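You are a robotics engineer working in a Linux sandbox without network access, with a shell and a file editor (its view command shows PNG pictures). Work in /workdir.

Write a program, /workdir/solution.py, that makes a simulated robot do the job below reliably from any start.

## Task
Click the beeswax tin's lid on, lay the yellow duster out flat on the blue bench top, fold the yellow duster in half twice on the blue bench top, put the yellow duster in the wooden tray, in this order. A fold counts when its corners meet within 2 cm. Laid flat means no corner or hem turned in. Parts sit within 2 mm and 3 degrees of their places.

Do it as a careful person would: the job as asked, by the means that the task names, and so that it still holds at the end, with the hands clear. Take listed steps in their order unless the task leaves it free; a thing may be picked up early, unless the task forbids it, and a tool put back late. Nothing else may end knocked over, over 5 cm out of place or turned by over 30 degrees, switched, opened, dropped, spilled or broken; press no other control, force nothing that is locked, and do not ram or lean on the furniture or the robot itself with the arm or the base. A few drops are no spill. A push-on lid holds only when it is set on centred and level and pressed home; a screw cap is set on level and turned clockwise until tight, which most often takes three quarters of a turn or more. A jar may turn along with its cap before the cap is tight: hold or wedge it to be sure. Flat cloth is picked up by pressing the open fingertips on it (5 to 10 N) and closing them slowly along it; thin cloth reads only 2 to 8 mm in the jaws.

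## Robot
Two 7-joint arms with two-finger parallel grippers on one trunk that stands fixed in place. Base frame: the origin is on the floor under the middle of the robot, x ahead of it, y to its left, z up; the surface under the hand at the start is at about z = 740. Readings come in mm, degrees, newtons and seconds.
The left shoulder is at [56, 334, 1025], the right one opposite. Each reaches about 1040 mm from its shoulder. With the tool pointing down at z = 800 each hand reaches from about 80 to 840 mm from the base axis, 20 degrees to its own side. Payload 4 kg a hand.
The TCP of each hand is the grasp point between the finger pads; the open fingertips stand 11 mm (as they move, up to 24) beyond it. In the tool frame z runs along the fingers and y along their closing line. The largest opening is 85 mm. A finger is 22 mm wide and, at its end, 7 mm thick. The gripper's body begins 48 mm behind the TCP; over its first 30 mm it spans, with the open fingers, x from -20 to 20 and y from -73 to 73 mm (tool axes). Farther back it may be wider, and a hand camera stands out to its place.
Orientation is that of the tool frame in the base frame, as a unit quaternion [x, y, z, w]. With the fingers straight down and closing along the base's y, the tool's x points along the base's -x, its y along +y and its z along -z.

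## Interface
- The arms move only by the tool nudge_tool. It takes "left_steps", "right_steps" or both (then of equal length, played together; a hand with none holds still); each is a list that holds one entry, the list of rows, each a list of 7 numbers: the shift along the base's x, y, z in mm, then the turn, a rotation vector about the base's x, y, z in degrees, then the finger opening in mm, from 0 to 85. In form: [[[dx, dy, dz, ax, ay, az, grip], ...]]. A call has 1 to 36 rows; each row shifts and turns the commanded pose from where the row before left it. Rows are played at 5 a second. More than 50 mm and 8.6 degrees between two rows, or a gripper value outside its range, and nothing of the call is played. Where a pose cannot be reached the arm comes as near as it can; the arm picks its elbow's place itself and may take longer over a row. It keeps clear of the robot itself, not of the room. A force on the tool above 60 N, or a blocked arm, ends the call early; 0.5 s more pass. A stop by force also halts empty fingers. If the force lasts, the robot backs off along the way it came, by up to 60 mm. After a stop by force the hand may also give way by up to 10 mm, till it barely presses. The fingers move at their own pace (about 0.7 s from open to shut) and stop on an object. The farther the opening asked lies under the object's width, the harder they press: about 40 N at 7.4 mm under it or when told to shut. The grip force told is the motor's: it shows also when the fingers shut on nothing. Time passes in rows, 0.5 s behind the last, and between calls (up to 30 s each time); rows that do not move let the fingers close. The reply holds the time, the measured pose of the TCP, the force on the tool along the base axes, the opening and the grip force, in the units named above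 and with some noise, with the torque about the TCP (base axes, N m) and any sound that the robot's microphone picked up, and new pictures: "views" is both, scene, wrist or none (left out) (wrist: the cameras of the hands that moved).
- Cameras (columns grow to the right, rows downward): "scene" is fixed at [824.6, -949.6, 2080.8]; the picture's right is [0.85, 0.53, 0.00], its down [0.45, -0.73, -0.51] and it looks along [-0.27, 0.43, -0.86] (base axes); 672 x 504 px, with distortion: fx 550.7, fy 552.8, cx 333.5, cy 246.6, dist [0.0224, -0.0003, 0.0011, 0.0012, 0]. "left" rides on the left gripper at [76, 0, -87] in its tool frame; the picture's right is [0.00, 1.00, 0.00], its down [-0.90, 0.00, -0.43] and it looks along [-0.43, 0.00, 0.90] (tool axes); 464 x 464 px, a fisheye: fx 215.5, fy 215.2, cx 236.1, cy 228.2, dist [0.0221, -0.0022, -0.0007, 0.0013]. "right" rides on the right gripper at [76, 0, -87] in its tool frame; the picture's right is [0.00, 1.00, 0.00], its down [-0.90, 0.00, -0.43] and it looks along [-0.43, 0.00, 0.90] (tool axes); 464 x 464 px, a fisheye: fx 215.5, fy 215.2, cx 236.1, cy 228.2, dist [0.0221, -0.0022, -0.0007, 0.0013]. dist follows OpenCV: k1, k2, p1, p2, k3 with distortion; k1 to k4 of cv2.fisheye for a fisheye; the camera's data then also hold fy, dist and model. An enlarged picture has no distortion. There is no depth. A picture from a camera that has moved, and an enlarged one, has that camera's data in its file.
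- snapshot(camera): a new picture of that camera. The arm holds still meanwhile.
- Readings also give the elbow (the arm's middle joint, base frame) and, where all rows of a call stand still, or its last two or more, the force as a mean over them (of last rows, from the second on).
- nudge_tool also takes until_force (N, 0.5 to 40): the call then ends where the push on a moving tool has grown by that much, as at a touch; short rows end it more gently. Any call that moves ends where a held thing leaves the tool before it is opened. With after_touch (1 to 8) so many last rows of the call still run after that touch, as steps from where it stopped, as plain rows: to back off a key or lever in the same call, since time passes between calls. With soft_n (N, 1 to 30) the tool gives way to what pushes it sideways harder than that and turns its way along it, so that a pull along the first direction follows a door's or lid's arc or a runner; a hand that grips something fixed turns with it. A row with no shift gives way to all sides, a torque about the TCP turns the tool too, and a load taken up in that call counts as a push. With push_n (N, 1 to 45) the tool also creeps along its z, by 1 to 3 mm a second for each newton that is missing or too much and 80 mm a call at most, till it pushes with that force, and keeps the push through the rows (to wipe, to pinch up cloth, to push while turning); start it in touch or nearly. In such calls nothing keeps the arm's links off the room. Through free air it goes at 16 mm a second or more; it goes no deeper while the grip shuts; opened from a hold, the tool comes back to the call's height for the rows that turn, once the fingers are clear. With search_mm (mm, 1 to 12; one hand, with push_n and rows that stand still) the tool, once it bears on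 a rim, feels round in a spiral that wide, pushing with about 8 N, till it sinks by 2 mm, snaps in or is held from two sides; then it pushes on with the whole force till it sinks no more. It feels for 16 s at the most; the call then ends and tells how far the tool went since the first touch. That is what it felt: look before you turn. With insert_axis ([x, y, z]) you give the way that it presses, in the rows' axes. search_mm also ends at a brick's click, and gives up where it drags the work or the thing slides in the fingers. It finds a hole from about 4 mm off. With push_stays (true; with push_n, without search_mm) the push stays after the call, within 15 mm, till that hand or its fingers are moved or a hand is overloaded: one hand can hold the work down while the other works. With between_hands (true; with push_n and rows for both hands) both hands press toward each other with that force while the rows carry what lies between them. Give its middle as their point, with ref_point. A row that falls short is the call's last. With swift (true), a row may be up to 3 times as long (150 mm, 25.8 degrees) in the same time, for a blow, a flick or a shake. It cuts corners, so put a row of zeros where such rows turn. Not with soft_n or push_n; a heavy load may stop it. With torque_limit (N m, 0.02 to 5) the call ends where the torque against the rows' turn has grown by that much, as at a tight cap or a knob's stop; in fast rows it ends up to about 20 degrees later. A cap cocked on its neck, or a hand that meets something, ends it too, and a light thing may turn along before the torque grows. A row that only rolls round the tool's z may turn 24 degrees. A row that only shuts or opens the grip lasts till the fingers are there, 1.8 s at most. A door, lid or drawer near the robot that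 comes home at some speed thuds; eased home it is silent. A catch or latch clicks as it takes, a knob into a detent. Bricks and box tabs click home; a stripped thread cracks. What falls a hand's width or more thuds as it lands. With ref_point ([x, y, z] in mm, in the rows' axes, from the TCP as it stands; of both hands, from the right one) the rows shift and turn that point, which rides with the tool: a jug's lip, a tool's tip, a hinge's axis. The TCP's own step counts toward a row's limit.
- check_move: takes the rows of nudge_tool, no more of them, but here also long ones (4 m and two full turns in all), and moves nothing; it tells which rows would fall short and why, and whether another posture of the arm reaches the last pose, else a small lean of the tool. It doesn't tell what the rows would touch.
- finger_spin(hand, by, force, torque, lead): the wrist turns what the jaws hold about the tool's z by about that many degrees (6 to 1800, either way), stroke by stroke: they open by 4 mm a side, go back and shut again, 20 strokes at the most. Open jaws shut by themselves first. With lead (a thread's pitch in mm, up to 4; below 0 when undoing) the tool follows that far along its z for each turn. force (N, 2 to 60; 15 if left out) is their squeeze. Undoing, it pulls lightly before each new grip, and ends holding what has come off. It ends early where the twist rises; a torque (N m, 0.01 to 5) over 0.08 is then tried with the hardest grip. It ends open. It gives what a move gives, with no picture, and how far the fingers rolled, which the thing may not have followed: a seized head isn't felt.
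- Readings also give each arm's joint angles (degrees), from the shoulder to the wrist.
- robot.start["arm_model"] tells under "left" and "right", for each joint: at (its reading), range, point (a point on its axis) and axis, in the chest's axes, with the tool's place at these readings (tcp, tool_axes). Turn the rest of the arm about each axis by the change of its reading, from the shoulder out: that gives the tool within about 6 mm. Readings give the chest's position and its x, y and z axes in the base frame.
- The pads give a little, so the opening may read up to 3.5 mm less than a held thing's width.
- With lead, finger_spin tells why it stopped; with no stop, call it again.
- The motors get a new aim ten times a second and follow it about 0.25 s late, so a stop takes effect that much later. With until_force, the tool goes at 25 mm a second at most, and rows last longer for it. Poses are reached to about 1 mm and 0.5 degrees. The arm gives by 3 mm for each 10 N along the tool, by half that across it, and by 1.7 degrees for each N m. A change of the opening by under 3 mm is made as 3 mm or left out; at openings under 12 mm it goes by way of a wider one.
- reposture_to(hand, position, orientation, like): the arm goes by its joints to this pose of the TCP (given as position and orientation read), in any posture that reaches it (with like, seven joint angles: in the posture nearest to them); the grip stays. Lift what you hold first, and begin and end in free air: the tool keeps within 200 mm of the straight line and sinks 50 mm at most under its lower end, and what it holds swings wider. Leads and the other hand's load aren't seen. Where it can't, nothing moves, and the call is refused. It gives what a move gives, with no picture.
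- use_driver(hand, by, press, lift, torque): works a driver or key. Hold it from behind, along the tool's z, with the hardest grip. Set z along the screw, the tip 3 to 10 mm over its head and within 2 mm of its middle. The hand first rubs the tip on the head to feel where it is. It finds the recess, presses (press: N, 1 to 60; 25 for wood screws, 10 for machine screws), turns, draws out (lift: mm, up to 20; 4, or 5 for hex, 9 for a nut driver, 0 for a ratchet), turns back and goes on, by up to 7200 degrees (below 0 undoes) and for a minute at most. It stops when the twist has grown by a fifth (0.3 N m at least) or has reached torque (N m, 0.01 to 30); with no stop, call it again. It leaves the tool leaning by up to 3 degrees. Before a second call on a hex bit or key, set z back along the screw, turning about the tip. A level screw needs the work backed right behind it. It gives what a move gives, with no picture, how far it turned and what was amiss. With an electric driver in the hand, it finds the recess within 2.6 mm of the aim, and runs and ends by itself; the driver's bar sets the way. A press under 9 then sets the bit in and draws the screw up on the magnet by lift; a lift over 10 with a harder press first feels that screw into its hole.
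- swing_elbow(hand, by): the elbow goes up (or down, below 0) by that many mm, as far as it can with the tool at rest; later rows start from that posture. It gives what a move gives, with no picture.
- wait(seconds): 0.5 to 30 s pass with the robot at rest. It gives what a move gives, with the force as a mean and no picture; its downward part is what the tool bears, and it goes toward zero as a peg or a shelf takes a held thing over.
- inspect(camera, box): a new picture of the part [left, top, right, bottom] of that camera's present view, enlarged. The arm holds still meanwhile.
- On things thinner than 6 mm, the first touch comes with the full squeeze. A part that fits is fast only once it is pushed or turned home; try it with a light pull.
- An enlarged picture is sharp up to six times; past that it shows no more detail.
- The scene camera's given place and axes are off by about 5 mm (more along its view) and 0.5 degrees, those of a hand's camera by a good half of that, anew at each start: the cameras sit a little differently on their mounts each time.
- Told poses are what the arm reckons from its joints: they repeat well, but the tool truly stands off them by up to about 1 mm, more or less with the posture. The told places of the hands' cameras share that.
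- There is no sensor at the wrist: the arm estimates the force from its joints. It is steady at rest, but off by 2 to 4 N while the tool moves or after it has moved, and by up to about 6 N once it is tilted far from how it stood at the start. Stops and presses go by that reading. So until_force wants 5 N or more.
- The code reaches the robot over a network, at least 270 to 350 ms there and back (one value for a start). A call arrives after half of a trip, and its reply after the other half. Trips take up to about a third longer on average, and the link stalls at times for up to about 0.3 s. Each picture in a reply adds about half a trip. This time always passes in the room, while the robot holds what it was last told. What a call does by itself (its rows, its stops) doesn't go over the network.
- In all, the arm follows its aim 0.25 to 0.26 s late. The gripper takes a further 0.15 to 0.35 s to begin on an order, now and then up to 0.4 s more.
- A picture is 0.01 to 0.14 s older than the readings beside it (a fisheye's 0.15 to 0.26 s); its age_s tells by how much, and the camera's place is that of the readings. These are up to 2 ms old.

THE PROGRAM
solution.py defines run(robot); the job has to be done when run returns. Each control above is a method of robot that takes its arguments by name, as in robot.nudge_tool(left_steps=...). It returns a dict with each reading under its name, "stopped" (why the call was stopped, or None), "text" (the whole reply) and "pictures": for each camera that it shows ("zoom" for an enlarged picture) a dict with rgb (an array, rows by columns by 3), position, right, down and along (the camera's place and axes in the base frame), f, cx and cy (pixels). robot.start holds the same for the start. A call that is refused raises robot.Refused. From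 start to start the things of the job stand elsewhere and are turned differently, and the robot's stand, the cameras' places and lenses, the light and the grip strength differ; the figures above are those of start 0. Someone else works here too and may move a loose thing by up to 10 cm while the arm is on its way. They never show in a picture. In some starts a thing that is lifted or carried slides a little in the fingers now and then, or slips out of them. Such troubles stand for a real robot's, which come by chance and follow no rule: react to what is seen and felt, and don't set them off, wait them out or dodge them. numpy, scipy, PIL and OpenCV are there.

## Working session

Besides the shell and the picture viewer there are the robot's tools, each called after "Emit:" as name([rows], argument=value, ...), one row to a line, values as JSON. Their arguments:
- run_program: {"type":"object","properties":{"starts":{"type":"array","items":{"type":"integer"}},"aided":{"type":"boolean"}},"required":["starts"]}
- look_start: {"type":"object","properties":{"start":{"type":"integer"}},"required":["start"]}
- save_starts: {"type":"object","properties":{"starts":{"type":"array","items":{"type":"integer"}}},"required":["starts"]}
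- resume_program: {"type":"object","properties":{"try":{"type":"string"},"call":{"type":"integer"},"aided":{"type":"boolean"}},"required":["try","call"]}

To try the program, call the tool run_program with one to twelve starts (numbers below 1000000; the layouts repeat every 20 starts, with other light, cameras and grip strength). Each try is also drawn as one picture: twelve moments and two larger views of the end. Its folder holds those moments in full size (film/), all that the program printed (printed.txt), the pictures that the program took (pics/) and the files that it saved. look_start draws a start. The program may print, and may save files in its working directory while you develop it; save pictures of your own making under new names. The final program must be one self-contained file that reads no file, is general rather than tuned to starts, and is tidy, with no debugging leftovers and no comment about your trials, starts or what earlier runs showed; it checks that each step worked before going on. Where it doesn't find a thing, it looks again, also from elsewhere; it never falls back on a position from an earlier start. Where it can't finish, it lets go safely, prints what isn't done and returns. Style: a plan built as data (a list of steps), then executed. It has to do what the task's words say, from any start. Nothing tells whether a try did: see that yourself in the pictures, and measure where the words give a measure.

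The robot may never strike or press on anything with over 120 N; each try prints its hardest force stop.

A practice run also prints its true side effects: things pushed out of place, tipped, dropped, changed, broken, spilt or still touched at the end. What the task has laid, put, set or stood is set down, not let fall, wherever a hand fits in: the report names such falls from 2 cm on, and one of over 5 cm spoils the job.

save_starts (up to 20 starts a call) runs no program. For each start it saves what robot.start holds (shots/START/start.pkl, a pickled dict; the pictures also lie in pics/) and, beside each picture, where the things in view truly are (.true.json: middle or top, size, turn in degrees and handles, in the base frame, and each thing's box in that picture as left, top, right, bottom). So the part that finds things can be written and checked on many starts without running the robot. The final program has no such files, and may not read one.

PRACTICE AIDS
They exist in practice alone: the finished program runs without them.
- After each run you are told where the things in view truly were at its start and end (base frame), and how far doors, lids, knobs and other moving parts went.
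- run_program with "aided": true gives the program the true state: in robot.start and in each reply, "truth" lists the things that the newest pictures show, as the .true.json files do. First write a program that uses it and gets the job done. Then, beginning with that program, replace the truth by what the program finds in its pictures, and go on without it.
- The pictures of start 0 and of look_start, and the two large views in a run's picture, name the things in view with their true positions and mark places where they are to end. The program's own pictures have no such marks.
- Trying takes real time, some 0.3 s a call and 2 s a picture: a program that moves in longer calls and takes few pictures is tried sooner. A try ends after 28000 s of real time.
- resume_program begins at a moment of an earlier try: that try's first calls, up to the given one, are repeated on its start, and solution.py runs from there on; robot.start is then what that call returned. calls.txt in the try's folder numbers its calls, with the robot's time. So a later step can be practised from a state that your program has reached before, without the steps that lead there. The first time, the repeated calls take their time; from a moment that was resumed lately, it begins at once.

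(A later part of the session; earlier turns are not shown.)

Emit:
run_program(starts=[52,53,54,55,56,57,58,59,60,61,62,63], aided=true)

```text
start 52: the program ran to its end; ended at 539 s after 315 calls; force stops 0; side effects: none; picture: runs/046_start52/film.png
truly, at the start (base frame, mm): beeswax tin middle [461.0, 304.0, 754.0], turned -93.0 degrees; beeswax lid middle [405.0, 452.0, 745.0], turned -135.0 degrees; yellow duster middle [412.0, -126.0, 759.0], its own corners [[443.0, -81.0, 741.0], [530.0, -141.0, 751.0], [385.0, -83.0, 780.0], [327.0, -26.0, 742.0]], 23% lying open; blue bench top top [628.0, -60.0, 740.0], turned -90.0 degrees; duster tray top [486.0, -452.0, 745.0], turned -89.0 degrees
truly, at the end (base frame, mm): beeswax tin middle [463.0, 302.0, 754.0], turned -92.0 degrees; beeswax lid middle [463.0, 302.0, 764.0], turned -156.0 degrees; yellow duster middle [490.0, -447.0, 750.0], its own corners [[569.0, -364.0, 747.0], [566.0, -363.0, 746.0], [576.0, -384.0, 748.0], [564.0, -363.0, 749.0]], 26% lying open; blue bench top top [628.0, -60.0, 740.0], turned -90.0 degrees; duster tray top [486.0, -452.0, 745.0], turned -89.0 degrees; wooden tray middle [486.0, -452.0, 755.0], turned -89.0 degrees; folded pink t-shirt middle [755.0, -484.0, 771.0], turned -89.0 degrees
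CAP

start 53: the program ran to its end; ended at 445 s after 231 calls; force stops 0; side effects: none; picture: runs/046_start53/film.png
truly, at the start (base frame, mm): beeswax tin middle [530.0, 389.0, 754.0], turned 95.0 degrees; beeswax lid middle [590.0, 219.0, 745.0], turned 104.0 degrees; yellow duster middle [545.0, -94.0, 764.0], its own corners [[579.0, -31.0, 741.0], [656.0, -115.0, 741.0], [534.0, -68.0, 801.0], [489.0, -5.0, 743.0]], 20% lying open; blue bench top top [728.0, -10.0, 740.0], turned -90.0 degrees; duster tray top [574.0, -466.0, 745.0], turned -87.0 degrees; pink t-shirt middle [898.0, 425.0, 776.0], its own corners (two of the hem, then the upper outer ends) [[828.0, 423.0, 746.0], [889.0, 424.0, 746.0], [928.0, 329.0, 745.0], [841.0, 506.0, 749.0]], the middle of its top edge [983.0, 427.0, 747.0], 19% lying open; wash basket middle [893.0, 420.0, 777.0], turned -90.0 degrees
truly, at the end (base frame, mm): beeswax tin middle [530.0, 389.0, 754.0], turned 95.0 degrees; beeswax lid middle [590.0, 219.0, 745.0], turned 104.0 degrees; yellow duster middle [552.0, 4.0, 747.0], its own corners [[441.0, 40.0, 741.0], [475.0, 63.0, 752.0], [476.0, 83.0, 748.0], [484.0, 86.0, 744.0]], 26% lying open; blue bench top top [728.0, -10.0, 740.0], turned -90.0 degrees; duster tray top [574.0, -466.0, 745.0], turned -87.0 degrees; wooden tray middle [574.0, -466.0, 755.0], turned -87.0 degrees
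CAP

start 54: the program ran to its end; ended at 607 s after 326 calls; force stops 0; side effects: none; picture: runs/046_start54/film.png
truly, at the start (base frame, mm): beeswax tin middle [466.0, 183.0, 754.0], turned -140.0 degrees; beeswax lid middle [433.0, 378.0, 745.0], turned -174.0 degrees; yellow duster middle [469.0, -131.0, 762.0], its own corners [[509.0, -91.0, 741.0], [581.0, -162.0, 741.0], [440.0, -96.0, 791.0], [440.0, -50.0, 745.0]], 22% lying open; blue bench top top [678.0, -60.0, 740.0], turned -90.0 degrees; duster tray top [518.0, -419.0, 745.0], turned -90.0 degrees; pink t-shirt middle [848.0, 376.0, 776.0], its own corners (two of the hem, then the upper outer ends) [[778.0, 373.0, 746.0], [839.0, 374.0, 746.0], [878.0, 279.0, 745.0], [791.0, 456.0, 749.0]], the middle of its top edge [933.0, 377.0, 747.0], 19% lying open; wash basket middle [843.0, 370.0, 777.0], turned -90.0 degrees
truly, at the end (base frame, mm): beeswax tin middle [466.0, 183.0, 754.0], turned -140.0 degrees; beeswax lid middle [433.0, 378.0, 745.0], turned -174.0 degrees; yellow duster middle [518.0, -430.0, 752.0], its own corners [[587.0, -342.0, 746.0], [592.0, -352.0, 746.0], [613.0, -378.0, 756.0], [603.0, -362.0, 746.0]], 24% lying open; blue bench top top [678.0, -60.0, 740.0], turned -90.0 degrees; duster tray top [518.0, -419.0, 745.0], turned -90.0 degrees; wooden tray middle [518.0, -419.0, 755.0], turned -90.0 degrees
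CAP

start 55: the program ran to its end; ended at 474 s after 248 calls; force stops 0; side effects: none; picture: runs/046_start55/film.png
truly, at the start (base frame, mm): beeswax tin middle [577.0, 95.0, 754.0], turned 21.0 degrees; beeswax lid middle [464.0, 385.0, 745.0], turned 66.0 degrees; yellow duster middle [517.0, -182.0, 761.0], its own corners [[574.0, -162.0, 741.0], [627.0, -221.0, 741.0], [506.0, -140.0, 784.0], [422.0, -112.0, 741.0]], 23% lying open; blue bench top top [678.0, -110.0, 740.0], turned -90.0 degrees; duster tray top [531.0, -482.0, 745.0], turned -92.0 degrees; wooden tray middle [531.0, -482.0, 755.0], turned -92.0 degrees; pink t-shirt middle [848.0, 326.0, 776.0], its own corners (two of the hem, then the upper outer ends) [[778.0, 323.0, 746.0], [839.0, 324.0, 746.0], [878.0, 229.0, 745.0], [791.0, 406.0, 749.0]], the middle of its top edge [933.0, 327.0, 747.0], 19% lying open; wash basket middle [843.0, 320.0, 777.0], turned -90.0 degrees
truly, at the end (base frame, mm): beeswax tin middle [577.0, 95.0, 754.0], turned 21.0 degrees; beeswax lid middle [464.0, 385.0, 745.0], turned 66.0 degrees; yellow duster middle [478.0, -126.0, 732.0], its own corners [[628.0, 49.0, 741.0], [373.0, 24.0, 663.0], [370.0, -297.0, 677.0], [640.0, -281.0, 746.0]], 81% lying open; blue bench top top [678.0, -110.0, 740.0], turned -90.0 degrees; duster tray top [531.0, -482.0, 745.0], turned -92.0 degrees; wooden tray middle [531.0, -482.0, 755.0], turned -92.0 degrees
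lay the duster out flat: the pinch did not take the cloth well
lay the duster out flat: the pinch did not take the cloth well
CAP

start 56: the program ran to its end; ended at 469 s after 274 calls; force stops 0; side effects: none; picture: runs/046_start56/film.png
truly, at the start (base frame, mm): beeswax tin middle [339.0, 213.0, 754.0], turned 160.0 degrees; beeswax lid middle [312.0, 500.0, 745.0], turned -87.0 degrees; yellow duster middle [403.0, -27.0, 762.0], its own corners [[433.0, 21.0, 741.0], [518.0, -45.0, 750.0], [385.0, -5.0, 790.0], [314.0, 52.0, 741.0]], 21% lying open; blue bench top top [578.0, -10.0, 740.0], turned -90.0 degrees; duster tray top [445.0, -406.0, 745.0], turned -87.0 degrees; pink t-shirt middle [748.0, 426.0, 776.0], its own corners (two of the hem, then the upper outer ends) [[678.0, 423.0, 746.0], [739.0, 424.0, 746.0], [778.0, 329.0, 745.0], [691.0, 506.0, 749.0]], the middle of its top edge [833.0, 427.0, 747.0], 19% lying open; wash basket middle [743.0, 420.0, 777.0], turned -90.0 degrees
truly, at the end (base frame, mm): beeswax tin middle [340.0, 212.0, 754.0], turned 160.0 degrees; beeswax lid middle [340.0, 212.0, 764.0], turned 174.0 degrees; yellow duster middle [459.0, -411.0, 753.0], its own corners [[533.0, -330.0, 749.0], [534.0, -331.0, 746.0], [547.0, -345.0, 755.0], [534.0, -331.0, 750.0]], 25% lying open; blue bench top top [578.0, -10.0, 740.0], turned -90.0 degrees; duster tray top [445.0, -406.0, 745.0], turned -87.0 degrees; wooden tray middle [445.0, -406.0, 755.0], turned -87.0 degrees; folded pink t-shirt middle [705.0, -434.0, 771.0], turned -89.0 degrees; folded pink t-shirt middle [715.0, -430.0, 750.0], turned -91.0 degrees; pink t-shirt middle [748.0, 426.0, 776.0], its own corners (two of the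 hem, then the upper outer ends) [[678.0, 423.0, 746.0], [739.0, 424.0, 746.0], [778.0, 329.0, 745.0], [691.0, 506.0, 749.0]], the middle of its top edge [833.0, 427.0, 747.0], 19% lying open
CAP

start 57: the program ran to its end; ended at 371 s after 212 calls; force stops 0; side effects: none; picture: runs/046_start57/film.png
truly, at the start (base frame, mm): beeswax tin middle [535.0, 255.0, 754.0], turned -10.0 degrees; beeswax lid middle [397.0, 354.0, 745.0], turned -8.0 degrees; yellow duster middle [372.0, 15.0, 763.0], its own corners [[417.0, 42.0, 741.0], [484.0, -14.0, 747.0], [356.0, 56.0, 796.0], [294.0, 86.0, 741.0]], 21% lying open; blue bench top top [578.0, -10.0, 740.0], turned -90.0 degrees; duster tray top [438.0, -425.0, 745.0], turned -96.0 degrees; pink t-shirt middle [748.0, 426.0, 776.0], its own corners (two of the hem, then the upper outer ends) [[678.0, 423.0, 746.0], [739.0, 424.0, 746.0], [778.0, 329.0, 745.0], [691.0, 506.0, 749.0]], the middle of its top edge [833.0, 427.0, 747.0], 19% lying open; wash basket middle [743.0, 420.0, 777.0], turned -90.0 degrees
truly, at the end (base frame, mm): beeswax tin middle [535.0, 255.0, 754.0], turned -10.0 degrees; beeswax lid middle [397.0, 354.0, 745.0], turned -8.0 degrees; yellow duster middle [435.0, -420.0, 752.0], its own corners [[518.0, -352.0, 748.0], [518.0, -354.0, 749.0], [521.0, -353.0, 751.0], [517.0, -338.0, 746.0]], 24% lying open; blue bench top top [578.0, -10.0, 740.0], turned -90.0 degrees; duster tray top [438.0, -425.0, 745.0], turned -96.0 degrees; wooden tray middle [438.0, -425.0, 755.0], turned -96.0 degrees; pink t-shirt middle [748.0, 426.0, 776.0], its own corners (two of the hem, then the upper outer ends) [[678.0, 423.0, 746.0], [739.0, 424.0, 746.0], [778.0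, 329.0, 745.0], [691.0, 506.0, 749.0]], the middle of its top edge [833.0, 427.0, 747.0], 19% lying open
CAP

start 58: the program ran to its end; ended at 405 s after 217 calls; force stops 0; side effects: none; picture: runs/046_start58/film.png
truly, at the start (base frame, mm): beeswax tin middle [479.0, 58.0, 754.0], turned -7.0 degrees; beeswax lid middle [373.0, 224.0, 745.0], turned 149.0 degrees; yellow duster middle [364.0, -114.0, 763.0], its own corners [[398.0, -60.0, 741.0], [469.0, -160.0, 741.0], [348.0, -73.0, 792.0], [336.0, -38.0, 741.0]], 21% lying open; blue bench top top [578.0, -60.0, 740.0], turned -90.0 degrees; duster tray top [415.0, -485.0, 745.0], turned -89.0 degrees; pink t-shirt middle [748.0, 376.0, 776.0], its own corners (two of the hem, then the upper outer ends) [[678.0, 373.0, 746.0], [739.0, 374.0, 746.0], [778.0, 279.0, 745.0], [691.0, 456.0, 749.0]], the middle of its top edge [833.0, 377.0, 747.0], 19% lying open; wash basket middle [743.0, 370.0, 777.0], turned -90.0 degrees
truly, at the end (base frame, mm): beeswax tin middle [479.0, 58.0, 754.0], turned -7.0 degrees; beeswax lid middle [373.0, 224.0, 745.0], turned 149.0 degrees; yellow duster middle [424.0, -483.0, 751.0], its own corners [[500.0, -401.0, 752.0], [499.0, -404.0, 747.0], [505.0, -407.0, 746.0], [502.0, -408.0, 758.0]], 24% lying open; blue bench top top [578.0, -60.0, 740.0], turned -90.0 degrees; duster tray top [415.0, -485.0, 745.0], turned -89.0 degrees; wooden tray middle [415.0, -485.0, 755.0], turned -89.0 degrees
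CAP

start 59: the program ran to its end; ended at 458 s after 270 calls; force stops 0; side effects: none; picture: runs/046_start59/film.png
truly, at the start (base frame, mm): beeswax tin middle [532.0, 132.0, 754.0], turned -60.0 degrees; beeswax lid middle [500.0, 338.0, 745.0], turned 3.0 degrees; yellow duster middle [554.0, -115.0, 760.0], its own corners [[596.0, -47.0, 741.0], [672.0, -145.0, 741.0], [540.0, -84.0, 791.0], [520.0, -50.0, 741.0]], 21% lying open; blue bench top top [728.0, -60.0, 740.0], turned -90.0 degrees; duster tray top [587.0, -475.0, 745.0], turned -97.0 degrees; pink t-shirt middle [898.0, 375.0, 776.0], its own corners (two of the hem, then the upper outer ends) [[828.0, 373.0, 746.0], [889.0, 374.0, 746.0], [928.0, 279.0, 745.0], [841.0, 456.0, 749.0]], the middle of its top edge [983.0, 377.0, 747.0], 19% lying open; wash basket middle [893.0, 370.0, 777.0], turned -90.0 degrees
truly, at the end (base frame, mm): beeswax tin middle [532.0, 132.0, 754.0], turned -60.0 degrees; beeswax lid middle [500.0, 338.0, 745.0], turned 3.0 degrees; yellow duster middle [622.0, -95.0, 742.0], its own corners [[456.0, 5.0, 741.0], [764.0, 56.0, 741.0], [794.0, -258.0, 741.0], [457.0, -259.0, 743.0]], 93% lying open; blue bench top top [728.0, -60.0, 740.0], turned -90.0 degrees; duster tray top [587.0, -475.0, 745.0], turned -97.0 degrees; wooden tray middle [587.0, -475.0, 755.0], turned -97.0 degrees
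CAP

start 60: the program ran to its end; ended at 261 s after 137 calls; force stops 0; side effects: duster on the floor; picture: runs/046_start60/film.png
truly, at the start (base frame, mm): beeswax tin middle [400.0, 65.0, 754.0], turned -149.0 degrees; beeswax lid middle [342.0, 334.0, 745.0], turned -174.0 degrees; yellow duster middle [342.0, -72.0, 762.0], its own corners [[388.0, -55.0, 741.0], [457.0, -100.0, 750.0], [348.0, -43.0, 794.0], [301.0, -14.0, 741.0]], 21% lying open; blue bench top top [528.0, -60.0, 740.0], turned -90.0 degrees; duster tray top [391.0, -471.0, 745.0], turned -87.0 degrees; pink t-shirt middle [698.0, 376.0, 776.0], its own corners (two of the hem, then the upper outer ends) [[628.0, 373.0, 746.0], [689.0, 374.0, 746.0], [728.0, 279.0, 745.0], [641.0, 456.0, 749.0]], the middle of its top edge [783.0, 377.0, 747.0], 19% lying open; wash basket middle [693.0, 370.0, 777.0], turned -90.0 degrees
truly, at the end (base frame, mm): beeswax tin middle [402.0, 64.0, 754.0], turned -148.0 degrees; beeswax lid middle [402.0, 64.0, 764.0], turned 62.0 degrees; yellow duster middle [267.0, -187.0, 13.0], its own corners [[370.0, -39.0, 1.0], [252.0, -104.0, 2.0], [343.0, -293.0, 1.0], [236.0, -328.0, 21.0]], 34% lying open; blue bench top top [528.0, -60.0, 740.0], turned -90.0 degrees; duster tray top [391.0, -471.0, 745.0], turned -87.0 degrees; wooden tray middle [391.0, -471.0, 755.0], turned -87.0 degrees; folded pink t-shirt middle [655.0, -484.0, 771.0], turned -89.0 degrees; folded pink t-shirt middle [665.0, -480.0, 750.0], turned -91.0 degrees; pink t-shirt middle [698.0, 376.0, 776.0], its own corners (two of the hem, then the upper outer ends) [[628.0, 373.0, 746.0], [689.0, 374.0, 746.0], [728.0, 279.0, 745.0], [641.0, 456.0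, 749.0]], the middle of its top edge [783.0, 377.0, 747.0], 19% lying open; wash basket middle [693.0, 370.0, 777.0], turned -90.0 degrees
lay the duster out flat: the duster is nowhere to be seen
Not done: lay the duster out flat; fold the duster in half; fold the duster in half again; put the duster in the tray

start 61: the program ran to its end; ended at 429 s after 231 calls; force stops 0; side effects: none; picture: runs/046_start61/film.png
truly, at the start (base frame, mm): beeswax tin middle [406.0, 382.0, 754.0], turned -22.0 degrees; beeswax lid middle [425.0, 507.0, 745.0], turned -43.0 degrees; yellow duster middle [431.0, -94.0, 761.0], its own corners [[470.0, -40.0, 741.0], [548.0, -124.0, 747.0], [393.0, -53.0, 784.0], [352.0, -19.0, 741.0]], 22% lying open; blue bench top top [628.0, -10.0, 740.0], turned -90.0 degrees; duster tray top [483.0, -325.0, 745.0], turned -95.0 degrees; wooden tray middle [483.0, -325.0, 755.0], turned -95.0 degrees
truly, at the end (base frame, mm): beeswax tin middle [406.0, 382.0, 754.0], turned -22.0 degrees; beeswax lid middle [425.0, 507.0, 745.0], turned -43.0 degrees; yellow duster middle [482.0, -326.0, 751.0], its own corners [[560.0, -249.0, 753.0], [559.0, -248.0, 751.0], [564.0, -251.0, 751.0], [569.0, -257.0, 746.0]], 25% lying open; blue bench top top [628.0, -10.0, 740.0], turned -90.0 degrees; duster tray top [483.0, -325.0, 745.0], turned -95.0 degrees; wooden tray middle [483.0, -325.0, 755.0], turned -95.0 degrees
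CAP

start 62: the program ran to its end; ended at 531 s after 281 calls; force stops 0; side effects: none; picture: runs/046_start62/film.png
truly, at the start (base frame, mm): beeswax tin middle [595.0, 121.0, 754.0], turned 84.0 degrees; beeswax lid middle [478.0, 414.0, 745.0], turned -96.0 degrees; yellow duster middle [505.0, -70.0, 763.0], its own corners [[553.0, -32.0, 741.0], [623.0, -86.0, 752.0], [476.0, -38.0, 794.0], [430.0, 15.0, 741.0]], 21% lying open; blue bench top top [678.0, -60.0, 740.0], turned -90.0 degrees; duster tray top [531.0, -469.0, 745.0], turned -96.0 degrees
truly, at the end (base frame, mm): beeswax tin middle [595.0, 121.0, 754.0], turned 84.0 degrees; beeswax lid middle [478.0, 414.0, 745.0], turned -96.0 degrees; yellow duster middle [532.0, -474.0, 751.0], its own corners [[631.0, -414.0, 746.0], [629.0, -414.0, 756.0], [617.0, -409.0, 746.0], [615.0, -413.0, 748.0]], 26% lying open; blue bench top top [678.0, -60.0, 740.0], turned -90.0 degrees; duster tray top [531.0, -469.0, 745.0], turned -96.0 degrees; wooden tray middle [531.0, -469.0, 755.0], turned -96.0 degrees; folded pink t-shirt middle [805.0, -484.0, 771.0], turned -89.0 degrees
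lay the duster out flat: the pinch did not take the cloth well
CAP

start 63: the program ran to its end; ended at 564 s after 291 calls; force stops 0; side effects: none; picture: runs/046_start63/film.png
truly, at the start (base frame, mm): beeswax tin middle [380.0, 350.0, 754.0], turned -36.0 degrees; beeswax lid middle [357.0, 452.0, 745.0], turned -20.0 degrees; yellow duster middle [407.0, -17.0, 760.0], its own corners [[459.0, 17.0, 741.0], [531.0, -26.0, 748.0], [340.0, 8.0, 783.0], [308.0, 40.0, 741.0]], 22% lying open; blue bench top top [578.0, -10.0, 740.0], turned -90.0 degrees; duster tray top [427.0, -437.0, 745.0], turned -91.0 degrees; pink t-shirt middle [748.0, 425.0, 776.0], its own corners (two of the hem, then the upper outer ends) [[678.0, 423.0, 746.0], [739.0, 424.0, 746.0], [778.0, 329.0, 745.0], [691.0, 506.0, 749.0]], the middle of its top edge [833.0, 427.0, 747.0], 19% lying open; wash basket middle [743.0, 420.0, 777.0], turned -90.0 degrees
truly, at the end (base frame, mm): beeswax tin middle [380.0, 350.0, 754.0], turned -36.0 degrees; beeswax lid middle [357.0, 452.0, 745.0], turned -20.0 degrees; yellow duster middle [429.0, -444.0, 753.0], its own corners [[505.0, -361.0, 746.0], [475.0, -370.0, 764.0], [482.0, -348.0, 753.0], [502.0, -363.0, 748.0]], 25% lying open; blue bench top top [578.0, -10.0, 740.0], turned -90.0 degrees; duster tray top [427.0, -437.0, 745.0], turned -91.0 degrees; wooden tray middle [427.0, -437.0, 755.0], turned -91.0 degrees; pink t-shirt middle [748.0, 425.0, 776.0], its own corners (two of the hem, then the upper outer ends) [[678.0, 423.0, 746.0], [739.0, 424.0, 746.0], [778.0, 329.0, 745.0], [691.0, 506.0, 749.0]], the middle of its top edge [833.0, 427.0, 747.0], 19% lying open
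CAP
```

```bash
cd /workdir/dev; python3 sm.py '046_start*' | cut -c1-190
```

```text
===== 046_start52
 1 #50 t76 A0.24 h0.57 000 fl[50,22] s163,178,118,156 | o0.23 [106,159,90,128,70,233] => tip tn90 g2.8/35
 2 #67 t109 A0.52 h0.38 000 fl[] s335,195,426,22 | o0.49 [265,191,243,169,75,431] => pair137 tn-55 g2.5/35 2.0/35 taut134
 3 #86 t147 A0.65 h0.66 000 fl[69] s186,299,203,283 | o0.62 [108,156,271,227,263,221] => pair237 tn93 g2.5/35 2.5/35 taut228
 4 #110 t194 A0.87 h0.59 000 fl[33] s298,306,287,318 | o0.81 [264,286,250,314,388,400] => pair237 tn-91 g2.5/35 2.5/34 taut230 FWD (rp) (rp)
 5 #136 t250 A0.78 h0.60 000 fl[] s302,250,335,267 | o0.77 [278,275,259,326,394,409] => slide_in tn0
 6 #150 t269 A0.98 h0.83 000 fl[] s299,325,334,338 | o0.93 [336,266,319,333,430,454] => pair233 tn1 g2.5/34 2.5/35 taut226 FWD
 7 #170 t306 A0.82 h0.67 000 fl[] s296,272,341,263 | o0.8 [266,264,278,335,388,417] => slide_in tn0
 8 #184 t325 A1.02 h0.92 000 fl[] s300,335,339,338 | o0.96 [336,268,327,336,424,468] => pair233 tn-2 g2.5/35 2.5/35 taut228 FWD
 9 #204 t362 A0.86 h0.74 000 fl[] s329,269,342,267 | o0.83 [278,318,275,335,426,429] => slide_in tn0
10 #218 t381 A1.06 h1.00 100 fl[] s329,336,339,335 | o0.99 [335,327,333,335,472,468] => fold_once tn0 g2.5/35 2.5/35
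11 #240 t418 A0.53 h0.68 010 fl[] s338,168,338,164 | o0.52 [7,329,3,338,336,331] => fold_again tn-90 g4.0/34 4.0/35
12 #259 t454 A0.27 h0.53 001 fl[] s163,170,166,168 | o0.26 [6,6,10,10,5,13] => put_away tn-89 g7.2/29
13 #279 t485 A0.27 h0.54 001 fl[21] s166,160,168,171 | o0.26 [3,22,23,5,20,4]
14 #288 t499 A0.27 h0.53 001 fl[20] s166,164,168,171 | o0.26 [3,22,23,6,20,4]
15 #297 t512 A0.27 h0.53 001 fl[21] s166,165,168,172 | o0.26 [3,23,24,7,21,5]
16 #306 t526 A0.27 h0.54 001 fl[21] s166,165,170,167 | o0.26 [3,23,24,5,21,4]
17 #315 t538 A0.27 h0.53 001 fl[21] s166,167,168,169 | o0.26 [3,23,24,5,21,4]
===== 046_start53
 1 #22 t42 A0.22 h0.49 000 fl[57] s160,151,123,128 | o0.2 [114,144,97,94,84,200] => tip tn95 g3.9/26
 2 #39 t79 A0.46 h0.36 000 fl[] s418,62,349,79 | o0.44 [273,247,189,171,37,421] => tip tn15 g3.3/9
 3 #56 t114 A0.36 h0.66 000 fl[59,14] s288,159,296,65 | o0.34 [98,66,246,276,43,267] => pair274 tn5 g2.7/25 1.5/26
 4 #75 t153 A0.94 h0.93 000 fl[] s320,329,321,292 | o0.9 [322,323,312,266,440,421] => pair281 tn11 g2.4/26 2.4/26 FWD
 5 #97 t192 A0.80 h0.73 000 fl[] s330,253,325,258 | o0.8 [318,273,320,272,426,411] => slide_in tn0
 6 #111 t212 A1.04 h1.00 100 fl[] s326,326,330,333 | o1.0 [325,322,322,329,470,447] => fold_once tn-3 g2.7/10 2.4/26
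 7 #134 t256 A0.53 h0.68 000 fl[21,11,10,9] s326,163,335,167 | o0.52 [326,24,330,29,346,311] => pair301 tn4 g2.7/8 2.4/26
 8 #154 t294 A0.88 h0.73 000 fl[55] s325,261,338,295 | o0.85 [316,216,326,270,431,369] => pair281 tn-11 g2.4/25 2.4/26 FWD
 9 #175 t334 A0.82 h0.74 000 fl[] s326,251,334,263 | o0.81 [328,271,323,270,433,414] => slide_in tn0 (rp)
10 #191 t362 A1.04 h1.00 100 fl[] s330,325,331,334 | o1.0 [330,330,331,335,474,463] => fold_once tn0 g2.4/12 2.7/12
11 #212 t406 A0.52 h0.68 010 fl[] s341,164,334,164 | o0.51 [326,16,331,5,336,321] => fold_again tn-90 g10.5/25 4.5/25
12 #231 t443 A0.27 h0.54 000 fl[30] s168,160,167,150 | o0.26 [42,20,9,63,56,26]
===== 046_start54
 1 #22 t42 A0.24 h0.49 000 fl[57] s180,161,119,166 | o0.22 [101,164,65,80,85,180] => tip tn94 g3.6/22
 2 #41 t81 A0.45 h0.34 000 fl[] s416,205,339,15 | o0.42 [228,269,175,241,67,401] => pair142 tn-99 g2.0/22 10.9/20 taut177
 3 #61 t128 A0.87 h0.73 000 fl[78,20] s294,348,226,341 | o0.82 [255,248,217,335,311,420] => pair293 tn-88 g2.4/21 2.4/22 FWD
 4 #82 t166 A0.80 h0.73 000 fl[] s335,254,340,254 | o0.77 [271,336,274,332,430,433] => slide_in tn0
 5 #96 t186 A1.08 h1.00 100 fl[] s335,342,339,342 | o1.0 [335,337,338,334,476,475] => fold_once tn1 g2.4/21 2.4/22 (rp)
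 6 #120 t232 A0.54 h0.68 010 fl[] s342,168,342,168 | o0.51 [3,336,1,335,336,335] => fold_again tn-90 g4.1/22 3.6/22 (rp)
 7 #141 t276 A0.29 h0.55 000 fl[22] s182,166,170,167 | o0.28 [44,37,1,11,11,38] => tip tn120 g2.4/22
 8 #159 t308 A0.50 h0.88 000 fl[22] s304,82,324,191 | o0.46 [192,78,258,297,196,330] => pair233 tn-5 g2.4/22 2.4/22 taut230
 9 #178 t347 A0.96 h0.80 000 fl[33] s338,326,318,296 | o0.9 [262,331,314,304,416,440] => pair293 tn3 g2.4/22 2.4/22 FWD
10 #197 t382 A0.86 h0.74 000 fl[] s334,268,329,271 | o0.82 [278,323,275,319,435,412] => slide_in tn0
11 #211 t402 A1.08 h1.00 100 fl[] s334,328,337,339 | o0.99 [337,330,318,319,472,450] => fold_once tn1 g2.4/22 2.4/22
12 #233 t443 A0.50 h0.68 010 fl[10] s339,164,331,158 | o0.47 [12,327,16,337,338,326] => fold_again tn-90 g4.1/22 5.6/22
13 #254 t484 A0.26 h0.55 001 fl[15] s167,165,149,167 | o0.25 [29,13,12,25,30,8]
14 #263 t501 A0.26 h0.55 001 fl[15] s167,165,150,166 | o0.25 [29,12,11,26,30,8]
15 #272 t517 A0.26 h0.55 001 fl[15] s166,165,150,166 | o0.24 [29,13,12,25,30,9] => put_away tn-94 g9.2/18
16 #292 t551 A0.25 h0.57 000 fl[28,20,12] s162,147,152,149 | o0.23 [11,36,22,26,46,15]
17 #301 t566 A0.25 h0.57 000 fl[28] s166,136,184,150 | o0.24 [11,36,23,26,47,15]
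18 #309 t579 A0.26 h0.56 000 fl[27,11] s167,139,184,148 | o0.24 [11,36,23,26,47,15]
19 #317 t592 A0.26 h0.56 000 fl[27,12] s166,138,181,149 | o0.24 [12,35,23,26,47,14]
20 #326 t606 A0.26 h0.56 001 fl[27,11] s167,142,184,147 | o0.24 [11,35,21,26,46,15]
===== 046_start55
 1 #22 t44 A0.24 h0.53 000 fl[60] s166,157,133,164 | o0.23 [79,152,98,160,83,232] => tip tn45 g5.9/27
 2 #39 t77 A0.25 h0.48 000 fl[] s261,25,301,114 | o0.25 [186,230,104,99,77,263] => tip tn55 g5.3/8
 3 #55 t114 A0.18 h0.55 000 fl[28] s107,129,117,183 | o0.18 [91,77,195,109,144,118] => tip tn15 g2.0/21
 4 #72 t145 A0.37 h0.47 000 fl[49,37] s363,124,342,22 | o0.37 [120,269,255,133,388,26] => pair145 tn-38 g27.7/0 24.8/0 !the pinch did not take the cloth well
 5 #86 t166 A0.35 h0.47 000 fl[34] s356,117,333,23 | o0.35 [111,265,247,126,373,25] => tip tn10 g24.8/0 !the pinch did not take the cloth well
 6 #100 t188 A0.34 h0.47 000 fl[35] s330,125,334,22 | o0.34 [101,264,244,121,364,29] => tip tn1 g2.3/42
 7 #117 t224 A0.40 h0.38 000 fl[13] s307,79,265,133 | o0.4 [12,260,95,215,255,215] => pair113 tn-3 g7.3/28 2.3/42 slack278
 8 #137 t272 A0.57 h0.56 000 fl[107,70] s224,168,308,279 | o0.55 [159,251,276,26,292,168] => pair173 tn-35 g2.0/42 2.6/42 taut163
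 9 #155 t307 A0.71 h0.54 000 fl[56] s291,289,256,251 | o0.7 [173,218,266,312,355,313] => pair221 tn9 g2.3/16 2.3/42 taut216 FWD
10 #175 t344 A0.77 h0.66 000 fl[] s284,266,311,250 | o0.78 [322,260,263,263,427,351] => slide_in tn0
11 #189 t362 A0.96 h0.88 000 fl[] s290,325,320,322 | o0.95 [327,328,263,331,472,409] => pair225 tn-0 g2.3/42 2.0/42 taut220 FWD
12 #211 t402 A0.80 h0.73 000 fl[] s304,266,318,258 | o0.81 [325,272,319,272,429,413] => slide_in tn0
13 #225 t421 A1.01 h1.00 000 fl[] s323,326,320,326 | o1.0 [326,331,329,332,474,458] => pair281 tn90 g3.6/4 2.6/9 FWD
14 #248 t471 A0.79 h0.74 000 fl[] s325,262,326,247 | o0.81 [268,321,279,330,436,414]
===== 046_start56
 1 #51 t77 A0.22 h0.51 000 fl[57] s194,166,112,171 | o0.21 [108,145,103,123,73,226] => tip tn89 g2.3/29
 2 #68 t110 A0.47 h0.29 000 fl[] s366,107,363,103 | o0.44 [243,180,234,181,76,412] => tip tn-25 g2.6/29
 3 #87 t148 A0.28 h0.50 000 fl[56,51] s331,129,276,50 | o0.27 [129,161,248,302,72,283] => tip tn150 g2.6/28
 4 #106 t185 A0.37 h0.67 000 fl[46] s287,77,337,132 | o0.35 [27,126,259,278,125,287] => pair233 tn15 g2.3/28 3.3/8 taut253
 5 #125 t225 A0.92 h0.82 000 fl[] s328,286,337,297 | o0.86 [293,326,297,297,444,414] => pair285 tn-3 g2.3/29 2.3/29 FWD
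 6 #144 t259 A0.83 h0.74 000 fl[] s330,262,324,267 | o0.84 [290,325,275,320,436,421] => slide_in tn0
 7 #158 t278 A1.04 h1.00 100 fl[] s332,328,324,330 | o1.0 [328,326,325,322,474,446] => fold_once tn-0 g2.3/10 2.3/29
 8 #180 t314 A0.53 h0.68 010 fl[] s340,167,335,167 | o0.5 [17,327,14,333,336,324] => fold_again tn-90 g4.0/29 4.0/29
 9 #199 t348 A0.28 h0.54 001 fl[18] s186,163,160,157 | o0.27 [7,20,29,3,26,10]
10 #208 t365 A0.28 h0.54 001 fl[16,10] s182,160,163,161 | o0.27 [7,16,24,3,22,10]
11 #217 t381 A0.28 h0.55 001 fl[17,10] s181,161,162,161 | o0.28 [6,16,23,3,22,9] => put_away tn-88 g5.9/28
12 #239 t416 A0.25 h0.58 000 fl[18,10] s138,150,165,172 | o0.23 [3,23,22,2,23,5]
13 #247 t430 A0.26 h0.57 000 fl[20,10] s153,143,169,169 | o0.24 [3,23,20,2,22,5]
14 #256 t442 A0.26 h0.56 000 fl[20,10] s156,150,170,170 | o0.24 [3,21,20,1,21,4]
15 #265 t456 A0.26 h0.56 000 fl[19] s155,146,169,170 | o0.24 [3,22,20,2,21,4]
16 #274 t468 A0.26 h0.56 000 fl[20] s152,151,172,170 | o0.25 [3,21,20,2,21,4]
===== 046_start57
 1 #22 t43 A0.23 h0.53 000 fl[57,38] s175,163,126,164 | o0.21 [88,154,88,131,83,215] => tip tn10 g2.0/25
 2 #39 t74 A0.33 h0.49 000 fl[] s326,75,317,73 | o0.31 [71,260,8,185,191,254] => tip tn75 g2.3/25
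 3 #58 t110 A0.68 h0.64 000 fl[] s280,257,356,114 | o0.63 [201,185,191,255,100,368] => pair189 tn-70 g5.9/3 2.3/25 taut177
 4 #83 t163 A0.86 h0.76 000 fl[47,14] s335,298,275,276 | o0.81 [215,261,334,246,342,392] => pair293 tn11 g2.3/24 2.9/12 FWD
 5 #104 t198 A0.85 h0.78 000 fl[] s335,268,332,262 | o0.82 [321,277,330,280,432,424] => slide_in tn0
 6 #118 t216 A1.06 h1.00 100 fl[] s335,339,334,338 | o1.0 [324,331,335,335,474,461] => fold_once tn-0 g2.3/24 2.3/25
 7 #138 t251 A0.54 h0.68 010 fl[] s340,168,342,167 | o0.51 [334,4,335,3,337,332] => fold_again tn-90 g4.0/25 3.6/24
 8 #157 t288 A0.27 h0.55 001 fl[] s171,158,164,171 | o0.27 [3,5,10,11,6,9] => put_away tn-95 g11.5/22
 9 #176 t317 A0.26 h0.54 001 fl[17] s150,163,170,166 | o0.25 [2,5,16,14,4,16]
10 #185 t331 A0.27 h0.54 001 fl[17] s150,169,167,165 | o0.26 [2,5,16,14,4,16]
11 #194 t344 A0.27 h0.54 001 fl[17] s150,169,170,162 | o0.25 [2,4,16,14,4,16]
12 #203 t357 A0.27 h0.54 001 fl[17] s150,170,167,166 | o0.25 [2,4,17,14,5,16]
13 #212 t370 A0.27 h0.54 001 fl[17] s150,171,167,166 | o0.24 [2,4,16,14,4,16]
===== 046_start58
 1 #22 t46 A0.22 h0.57 000 fl[52,15] s188,146,132,110 | o0.21 [123,158,63,66,73,180] => tip tn112 g2.9/32
 2 #41 t83 A0.46 h0.40 000 fl[] s424,67,369,49 | o0.45 [262,205,229,194,71,430] => pair271 tn14 g2.4/31 3.1/15
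 3 #63 t131 A0.56 h0.70 000 fl[] s270,283,294,151 | o0.53 [264,91,285,298,173,327] => pair209 tn33 g2.4/9 2.4/32 taut204
 4 #82 t168 A0.88 h0.72 000 fl[66,38,10] s326,296,333,232 | o0.86 [248,227,321,263,421,314] => pair265 tn1 g2.4/11 2.4/33 FWD (rp)
 5 #103 t210 A0.82 h0.75 000 fl[] s329,260,334,264 | o0.83 [334,282,323,287,439,430] => slide_in tn0
 6 #117 t229 A1.04 h1.00 100 fl[] s330,333,333,330 | o1.0 [337,332,332,336,475,470] => fold_once tn1 g2.4/33 2.4/32
 7 #139 t268 A0.52 h0.68 010 fl[] s335,167,338,164 | o0.53 [337,4,334,10,339,332] => fold_again tn-90 g4.0/32 4.0/33
 8 #158 t303 A0.26 h0.52 001 fl[] s162,167,160,167 | o0.26 [6,13,11,11,16,13] => put_away tn-90 g6.8/11
 9 #181 t350 A0.25 h0.53 001 fl[] s163,163,161,167 | o0.24 [7,7,12,9,10,13]
10 #190 t364 A0.26 h0.53 001 fl[] s163,163,169,169 | o0.25 [6,8,12,9,10,12]
11 #199 t377 A0.26 h0.54 001 fl[] s166,161,172,168 | o0.25 [6,7,13,9,10,12]
12 #208 t390 A0.26 h0.54 001 fl[] s166,163,170,167 | o0.24 [6,7,12,9,9,12]
13 #217 t404 A0.26 h0.53 001 fl[] s166,164,169,167 | o0.24 [6,7,12,9,10,12]
===== 046_start59
 1 #20 t39 A0.22 h0.36 000 fl[49,23] s165,173,122,148 | o0.21 [124,154,64,76,84,179] => tip tn88 g3.1/38
 2 #37 t72 A0.58 h0.66 000 fl[] s347,148,300,198 | o0.56 [272,318,209,172,118,436] => pair265 tn-4 g3.1/38 2.3/38
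 3 #58 t114 A0.86 h0.68 000 fl[] s290,306,322,304 | o0.83 [307,318,284,258,380,442] => pair221 tn4 g2.1/38 2.3/38 taut213 FWD
 4 #82 t154 A0.74 h0.54 000 fl[] s287,266,324,245 | o0.74 [256,328,282,262,378,414] => slide_in tn0
 5 #96 t172 A0.93 h0.78 000 fl[] s297,334,321,316 | o0.91 [320,327,337,265,425,457] => pair229 tn-2 g2.3/38 2.9/10 taut223 FWD
 6 #116 t211 A0.75 h0.55 000 fl[] s276,273,310,255 | o0.76 [252,309,277,254,377,393] => slide_in tn0
 7 #130 t231 A0.94 h0.77 000 fl[] s294,335,310,322 | o0.9 [309,309,338,262,425,436] => pair229 tn-1 g2.3/37 2.9/8 taut225 FWD
 8 #152 t268 A0.75 h0.55 000 fl[] s272,271,314,258 | o0.76 [247,310,275,255,374,393] => slide_in tn0
 9 #166 t287 A0.94 h0.77 000 fl[] s293,335,311,324 | o0.9 [311,308,337,263,426,436] => pair229 tn-1 g2.3/37 2.3/37 taut228 FWD
10 #186 t321 A0.74 h0.56 000 fl[] s273,270,312,254 | o0.75 [243,308,276,254,371,391] => slide_in tn0
11 #200 t341 A0.94 h0.77 000 fl[] s294,334,312,324 | o0.91 [312,307,337,262,427,435] => pair229 tn-3 g2.9/38 2.3/38 taut230 FWD
12 #222 t381 A0.75 h0.60 000 fl[] s291,256,330,237 | o0.76 [240,318,276,256,374,394] => slide_in tn0
13 #236 t400 A0.97 h0.87 000 fl[] s294,331,333,315 | o0.95 [314,320,337,262,426,444] => pair229 tn1 g2.1/38 2.9/15 taut225 FWD
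14 #256 t436 A0.76 h0.55 000 fl[] s281,272,313,256 | o0.77 [252,312,280,264,382,398] => slide_in tn0
15 #270 t456 A0.95 h0.77 000 fl[] s297,333,315,324 | o0.93 [312,315,337,264,428,440]
===== 046_start60
 1 #47 t74 A0.23 h0.48 000 fl[56] s171,178,117,148 | o0.21 [83,131,77,96,67,178] => tip tn98 g3.1/9
 2 #64 t108 A0.51 h0.38 000 fl[] s351,182,381,64 | o0.49 [310,252,168,110,57,420] => pair121 tn-57 g3.1/41 2.5/41 taut112
 3 #82 t145 A0.58 h0.52 000 fl[92,21] s205,296,192,322 | o0.55 [287,193,269,82,248,351] => pair233 tn-84 g2.8/11 2.0/41 taut228
 4 #104 t185 A0.84 h0.54 000 fl[35,26] s298,300,299,301 | o0.8 [266,269,264,274,383,375] => pair229 tn-90 g2.5/41 2.0/41 taut220 FWD (rp) (rp)
===== 046_start61
 1 #24 t47 A0.23 h0.48 000 fl[43] s195,172,126,166 | o0.22 [115,174,68,120,89,222] => tip tn116 g12.0/27
 2 #41 t82 A0.46 h0.59 000 fl[16] s397,242,301,20 | o0.44 [245,276,241,177,96,396] => pair165 tn38 g3.6/8 3.6/28 taut175
 3 #60 t123 A0.85 h0.85 000 fl[] s316,294,262,314 | o0.82 [298,305,241,293,406,396] => pair249 tn101 g2.9/28 2.4/28 taut244 FWD
 4 #82 t167 A0.83 h0.71 000 fl[] s321,267,303,280 | o0.83 [280,315,247,304,424,387] => slide_in tn0
 5 #96 t188 A1.03 h0.97 000 fl[] s330,334,302,336 | o1.0 [336,330,305,306,473,428] => pair241 tn1 g2.4/28 2.4/28 taut237 FWD (rp)
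 6 #120 t236 A0.80 h0.78 000 fl[] s330,253,331,258 | o0.81 [282,333,295,307,434,426] => slide_in tn0
 7 #134 t256 A1.04 h1.00 100 fl[] s326,334,330,329 | o0.99 [339,331,320,318,475,450] => fold_once tn1 g2.4/28 2.4/28
 8 #156 t297 A0.53 h0.68 010 fl[14] s341,164,338,158 | o0.52 [4,337,39,314,340,311] => fold_again tn-89 g4.3/28 3.6/28
 9 #175 t336 A0.27 h0.54 001 fl[] s170,152,168,169 | o0.26 [2,3,21,23,3,23] => put_away tn-94 g7.7/25
10 #195 t370 A0.25 h0.56 001 fl[10,9] s138,160,165,174 | o0.25 [2,5,9,14,5,14]
11 #204 t384 A0.26 h0.56 001 fl[9] s138,165,168,171 | o0.25 [2,5,10,15,5,15]
12 #213 t398 A0.26 h0.55 001 fl[10] s139,162,171,171 | o0.25 [2,5,9,13,5,14]
13 #222 t413 A0.26 h0.55 001 fl[10] s139,165,169,171 | o0.25 [2,5,9,13,4,14]
14 #231 t427 A0.26 h0.55 001 fl[10] s139,161,169,173 | o0.25 [2,6,9,14,5,14]
===== 046_start62
 1 #22 t45 A0.22 h0.42 000 fl[57,25] s192,175,102,174 | o0.21 [89,160,88,132,94,218] => tip tn-40 g2.4/25
 2 #39 t77 A0.47 h0.30 000 fl[] s136,221,336,201 | o0.44 [309,227,87,97,139,309] => tip tn-3 g4.0/26
 3 #56 t112 A0.38 h0.58 000 fl[61,53,21] s305,97,258,141 | o0.36 [63,192,107,205,204,224] => pair182 tn-23 g27.6/0 24.8/0 !the pinch did not take the cloth well
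 4 #70 t134 A0.38 h0.59 000 fl[61,55,16] s296,96,295,83 | o0.36 [56,192,106,205,219,206] => pair166 tn-22 g3.2/10 1.2/26 taut270 LEFT (rp)
 5 #95 t194 A0.64 h0.62 000 fl[83] s193,335,57,405 | o0.6 [287,299,137,163,85,432] => pair280 tn90 g2.4/26 2.0/26
 6 #117 t237 A0.53 h0.62 000 fl[64,57,51,39,28] s268,142,310,290 | o0.5 [257,254,264,195,71,387] => pair215 tn-34 g1.2/26 2.4/26 taut269 LEFT (rp)
 7 #142 t289 A0.93 h0.68 000 fl[41,33] s301,299,335,303 | o0.87 [257,266,308,236,334,414] => pair229 tn68 g2.4/26 2.4/26 taut224 FWD
 8 #164 t330 A0.83 h0.78 000 fl[] s304,268,327,253 | o0.8 [289,277,277,312,408,408] => slide_in tn0
 9 #178 t349 A1.05 h1.00 100 fl[] s337,337,325,323 | o1.0 [337,333,312,317,469,449] => fold_once tn-2 g2.4/26 2.4/26 (rp)
10 #200 t397 A0.53 h0.68 010 fl[] s342,167,339,163 | o0.53 [4,331,10,333,334,331] => fold_again tn-90 g4.0/26 3.6/26
11 #221 t436 A0.28 h0.55 001 fl[] s171,158,167,171 | o0.26 [7,18,6,18,17,19] => put_away tn-97 g8.8/19
12 #245 t475 A0.26 h0.54 001 fl[] s161,152,153,180 | o0.25 [9,15,5,16,14,17]
13 #254 t489 A0.27 h0.55 001 fl[] s154,157,166,182 | o0.26 [10,15,5,16,14,16]
14 #263 t502 A0.27 h0.55 001 fl[] s153,160,163,180 | o0.26 [8,15,4,16,15,15]
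15 #272 t517 A0.27 h0.54 001 fl[] s160,154,164,181 | o0.26 [10,16,5,16,15,16]
16 #281 t530 A0.27 h0.55 001 fl[] s160,155,163,183 | o0.26 [10,16,5,16,15,16]
===== 046_start63
 1 #22 t46 A0.23 h0.54 000 fl[60,44,42,26,14] s168,164,107,192 | o0.22 [84,197,62,153,127,233] => tip tn-5 g3.6/29
 2 #41 t83 A0.31 h0.61 000 fl[31,21,19,15] s309,126,286,79 | o0.29 [94,293,82,182,252,213] => tip tn-135 g2.4/28
 3 #60 t124 A0.45 h0.67 000 fl[] s293,64,330,156 | o0.43 [126,193,93,196,142,279] => tip tn-71 g4.0/29
 4 #77 t160 A0.42 h0.51 000 fl[30] s344,39,352,92 | o0.39 [38,226,106,297,193,330] => pair273 tn-7 g2.0/29 3.6/29
 5 #97 t203 A0.41 h0.45 000 fl[53,48,16] s326,242,326,22 | o0.4 [224,236,157,305,156,279] => pair153 tn-71 g2.4/29 2.8/29 taut146
 6 #118 t248 A0.61 h0.51 000 fl[39] s241,254,243,286 | o0.58 [199,222,187,250,237,357] => pair173 tn-9 g2.4/29 2.4/29 taut168
 7 #139 t287 A0.83 h0.76 000 fl[40] s321,277,257,298 | o0.8 [317,253,180,279,330,380] => pair281 tn-3 g2.4/29 2.4/29 FWD
 8 #158 t322 A0.82 h0.74 000 fl[] s325,268,326,266 | o0.83 [317,291,330,284,438,427] => slide_in tn0
 9 #172 t341 A1.03 h1.00 100 fl[] s326,328,329,330 | o0.99 [325,326,330,333,475,454] => fold_once tn1 g2.8/8 2.4/28
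10 #192 t378 A0.52 h0.68 010 fl[] s338,163,331,165 | o0.51 [325,26,334,5,339,320] => fold_again tn-90 g3.6/29 6.8/4
11 #215 t431 A0.26 h0.56 001 fl[18] s164,148,157,180 | o0.26 [33,32,26,8,33,31]
12 #224 t448 A0.26 h0.56 001 fl[19,10,10] s162,150,157,181 | o0.26 [35,36,26,8,33,33]
13 #233 t464 A0.26 h0.56 001 fl[19] s164,148,157,181 | o0.26 [35,35,26,7,33,33] => put_away tn-86 g6.4/23
14 #257 t508 A0.25 h0.56 000 fl[31] s149,150,163,178 | o0.24 [51,39,27,5,29,47]
15 #265 t522 A0.26 h0.56 000 fl[32] s153,160,165,178 | o0.25 [40,27,27,4,29,36]
16 #273 t535 A0.27 h0.56 000 fl[31] s153,161,167,178 | o0.25 [38,26,26,4,28,34]
17 #282 t549 A0.26 h0.56 000 fl[31] s151,160,166,179 | o0.25 [38,26,27,4,29,34]
18 #291 t562 A0.26 h0.56 000 fl[29] s152,161,166,179 | o0.25 [36,26,25,4,27,32]
```

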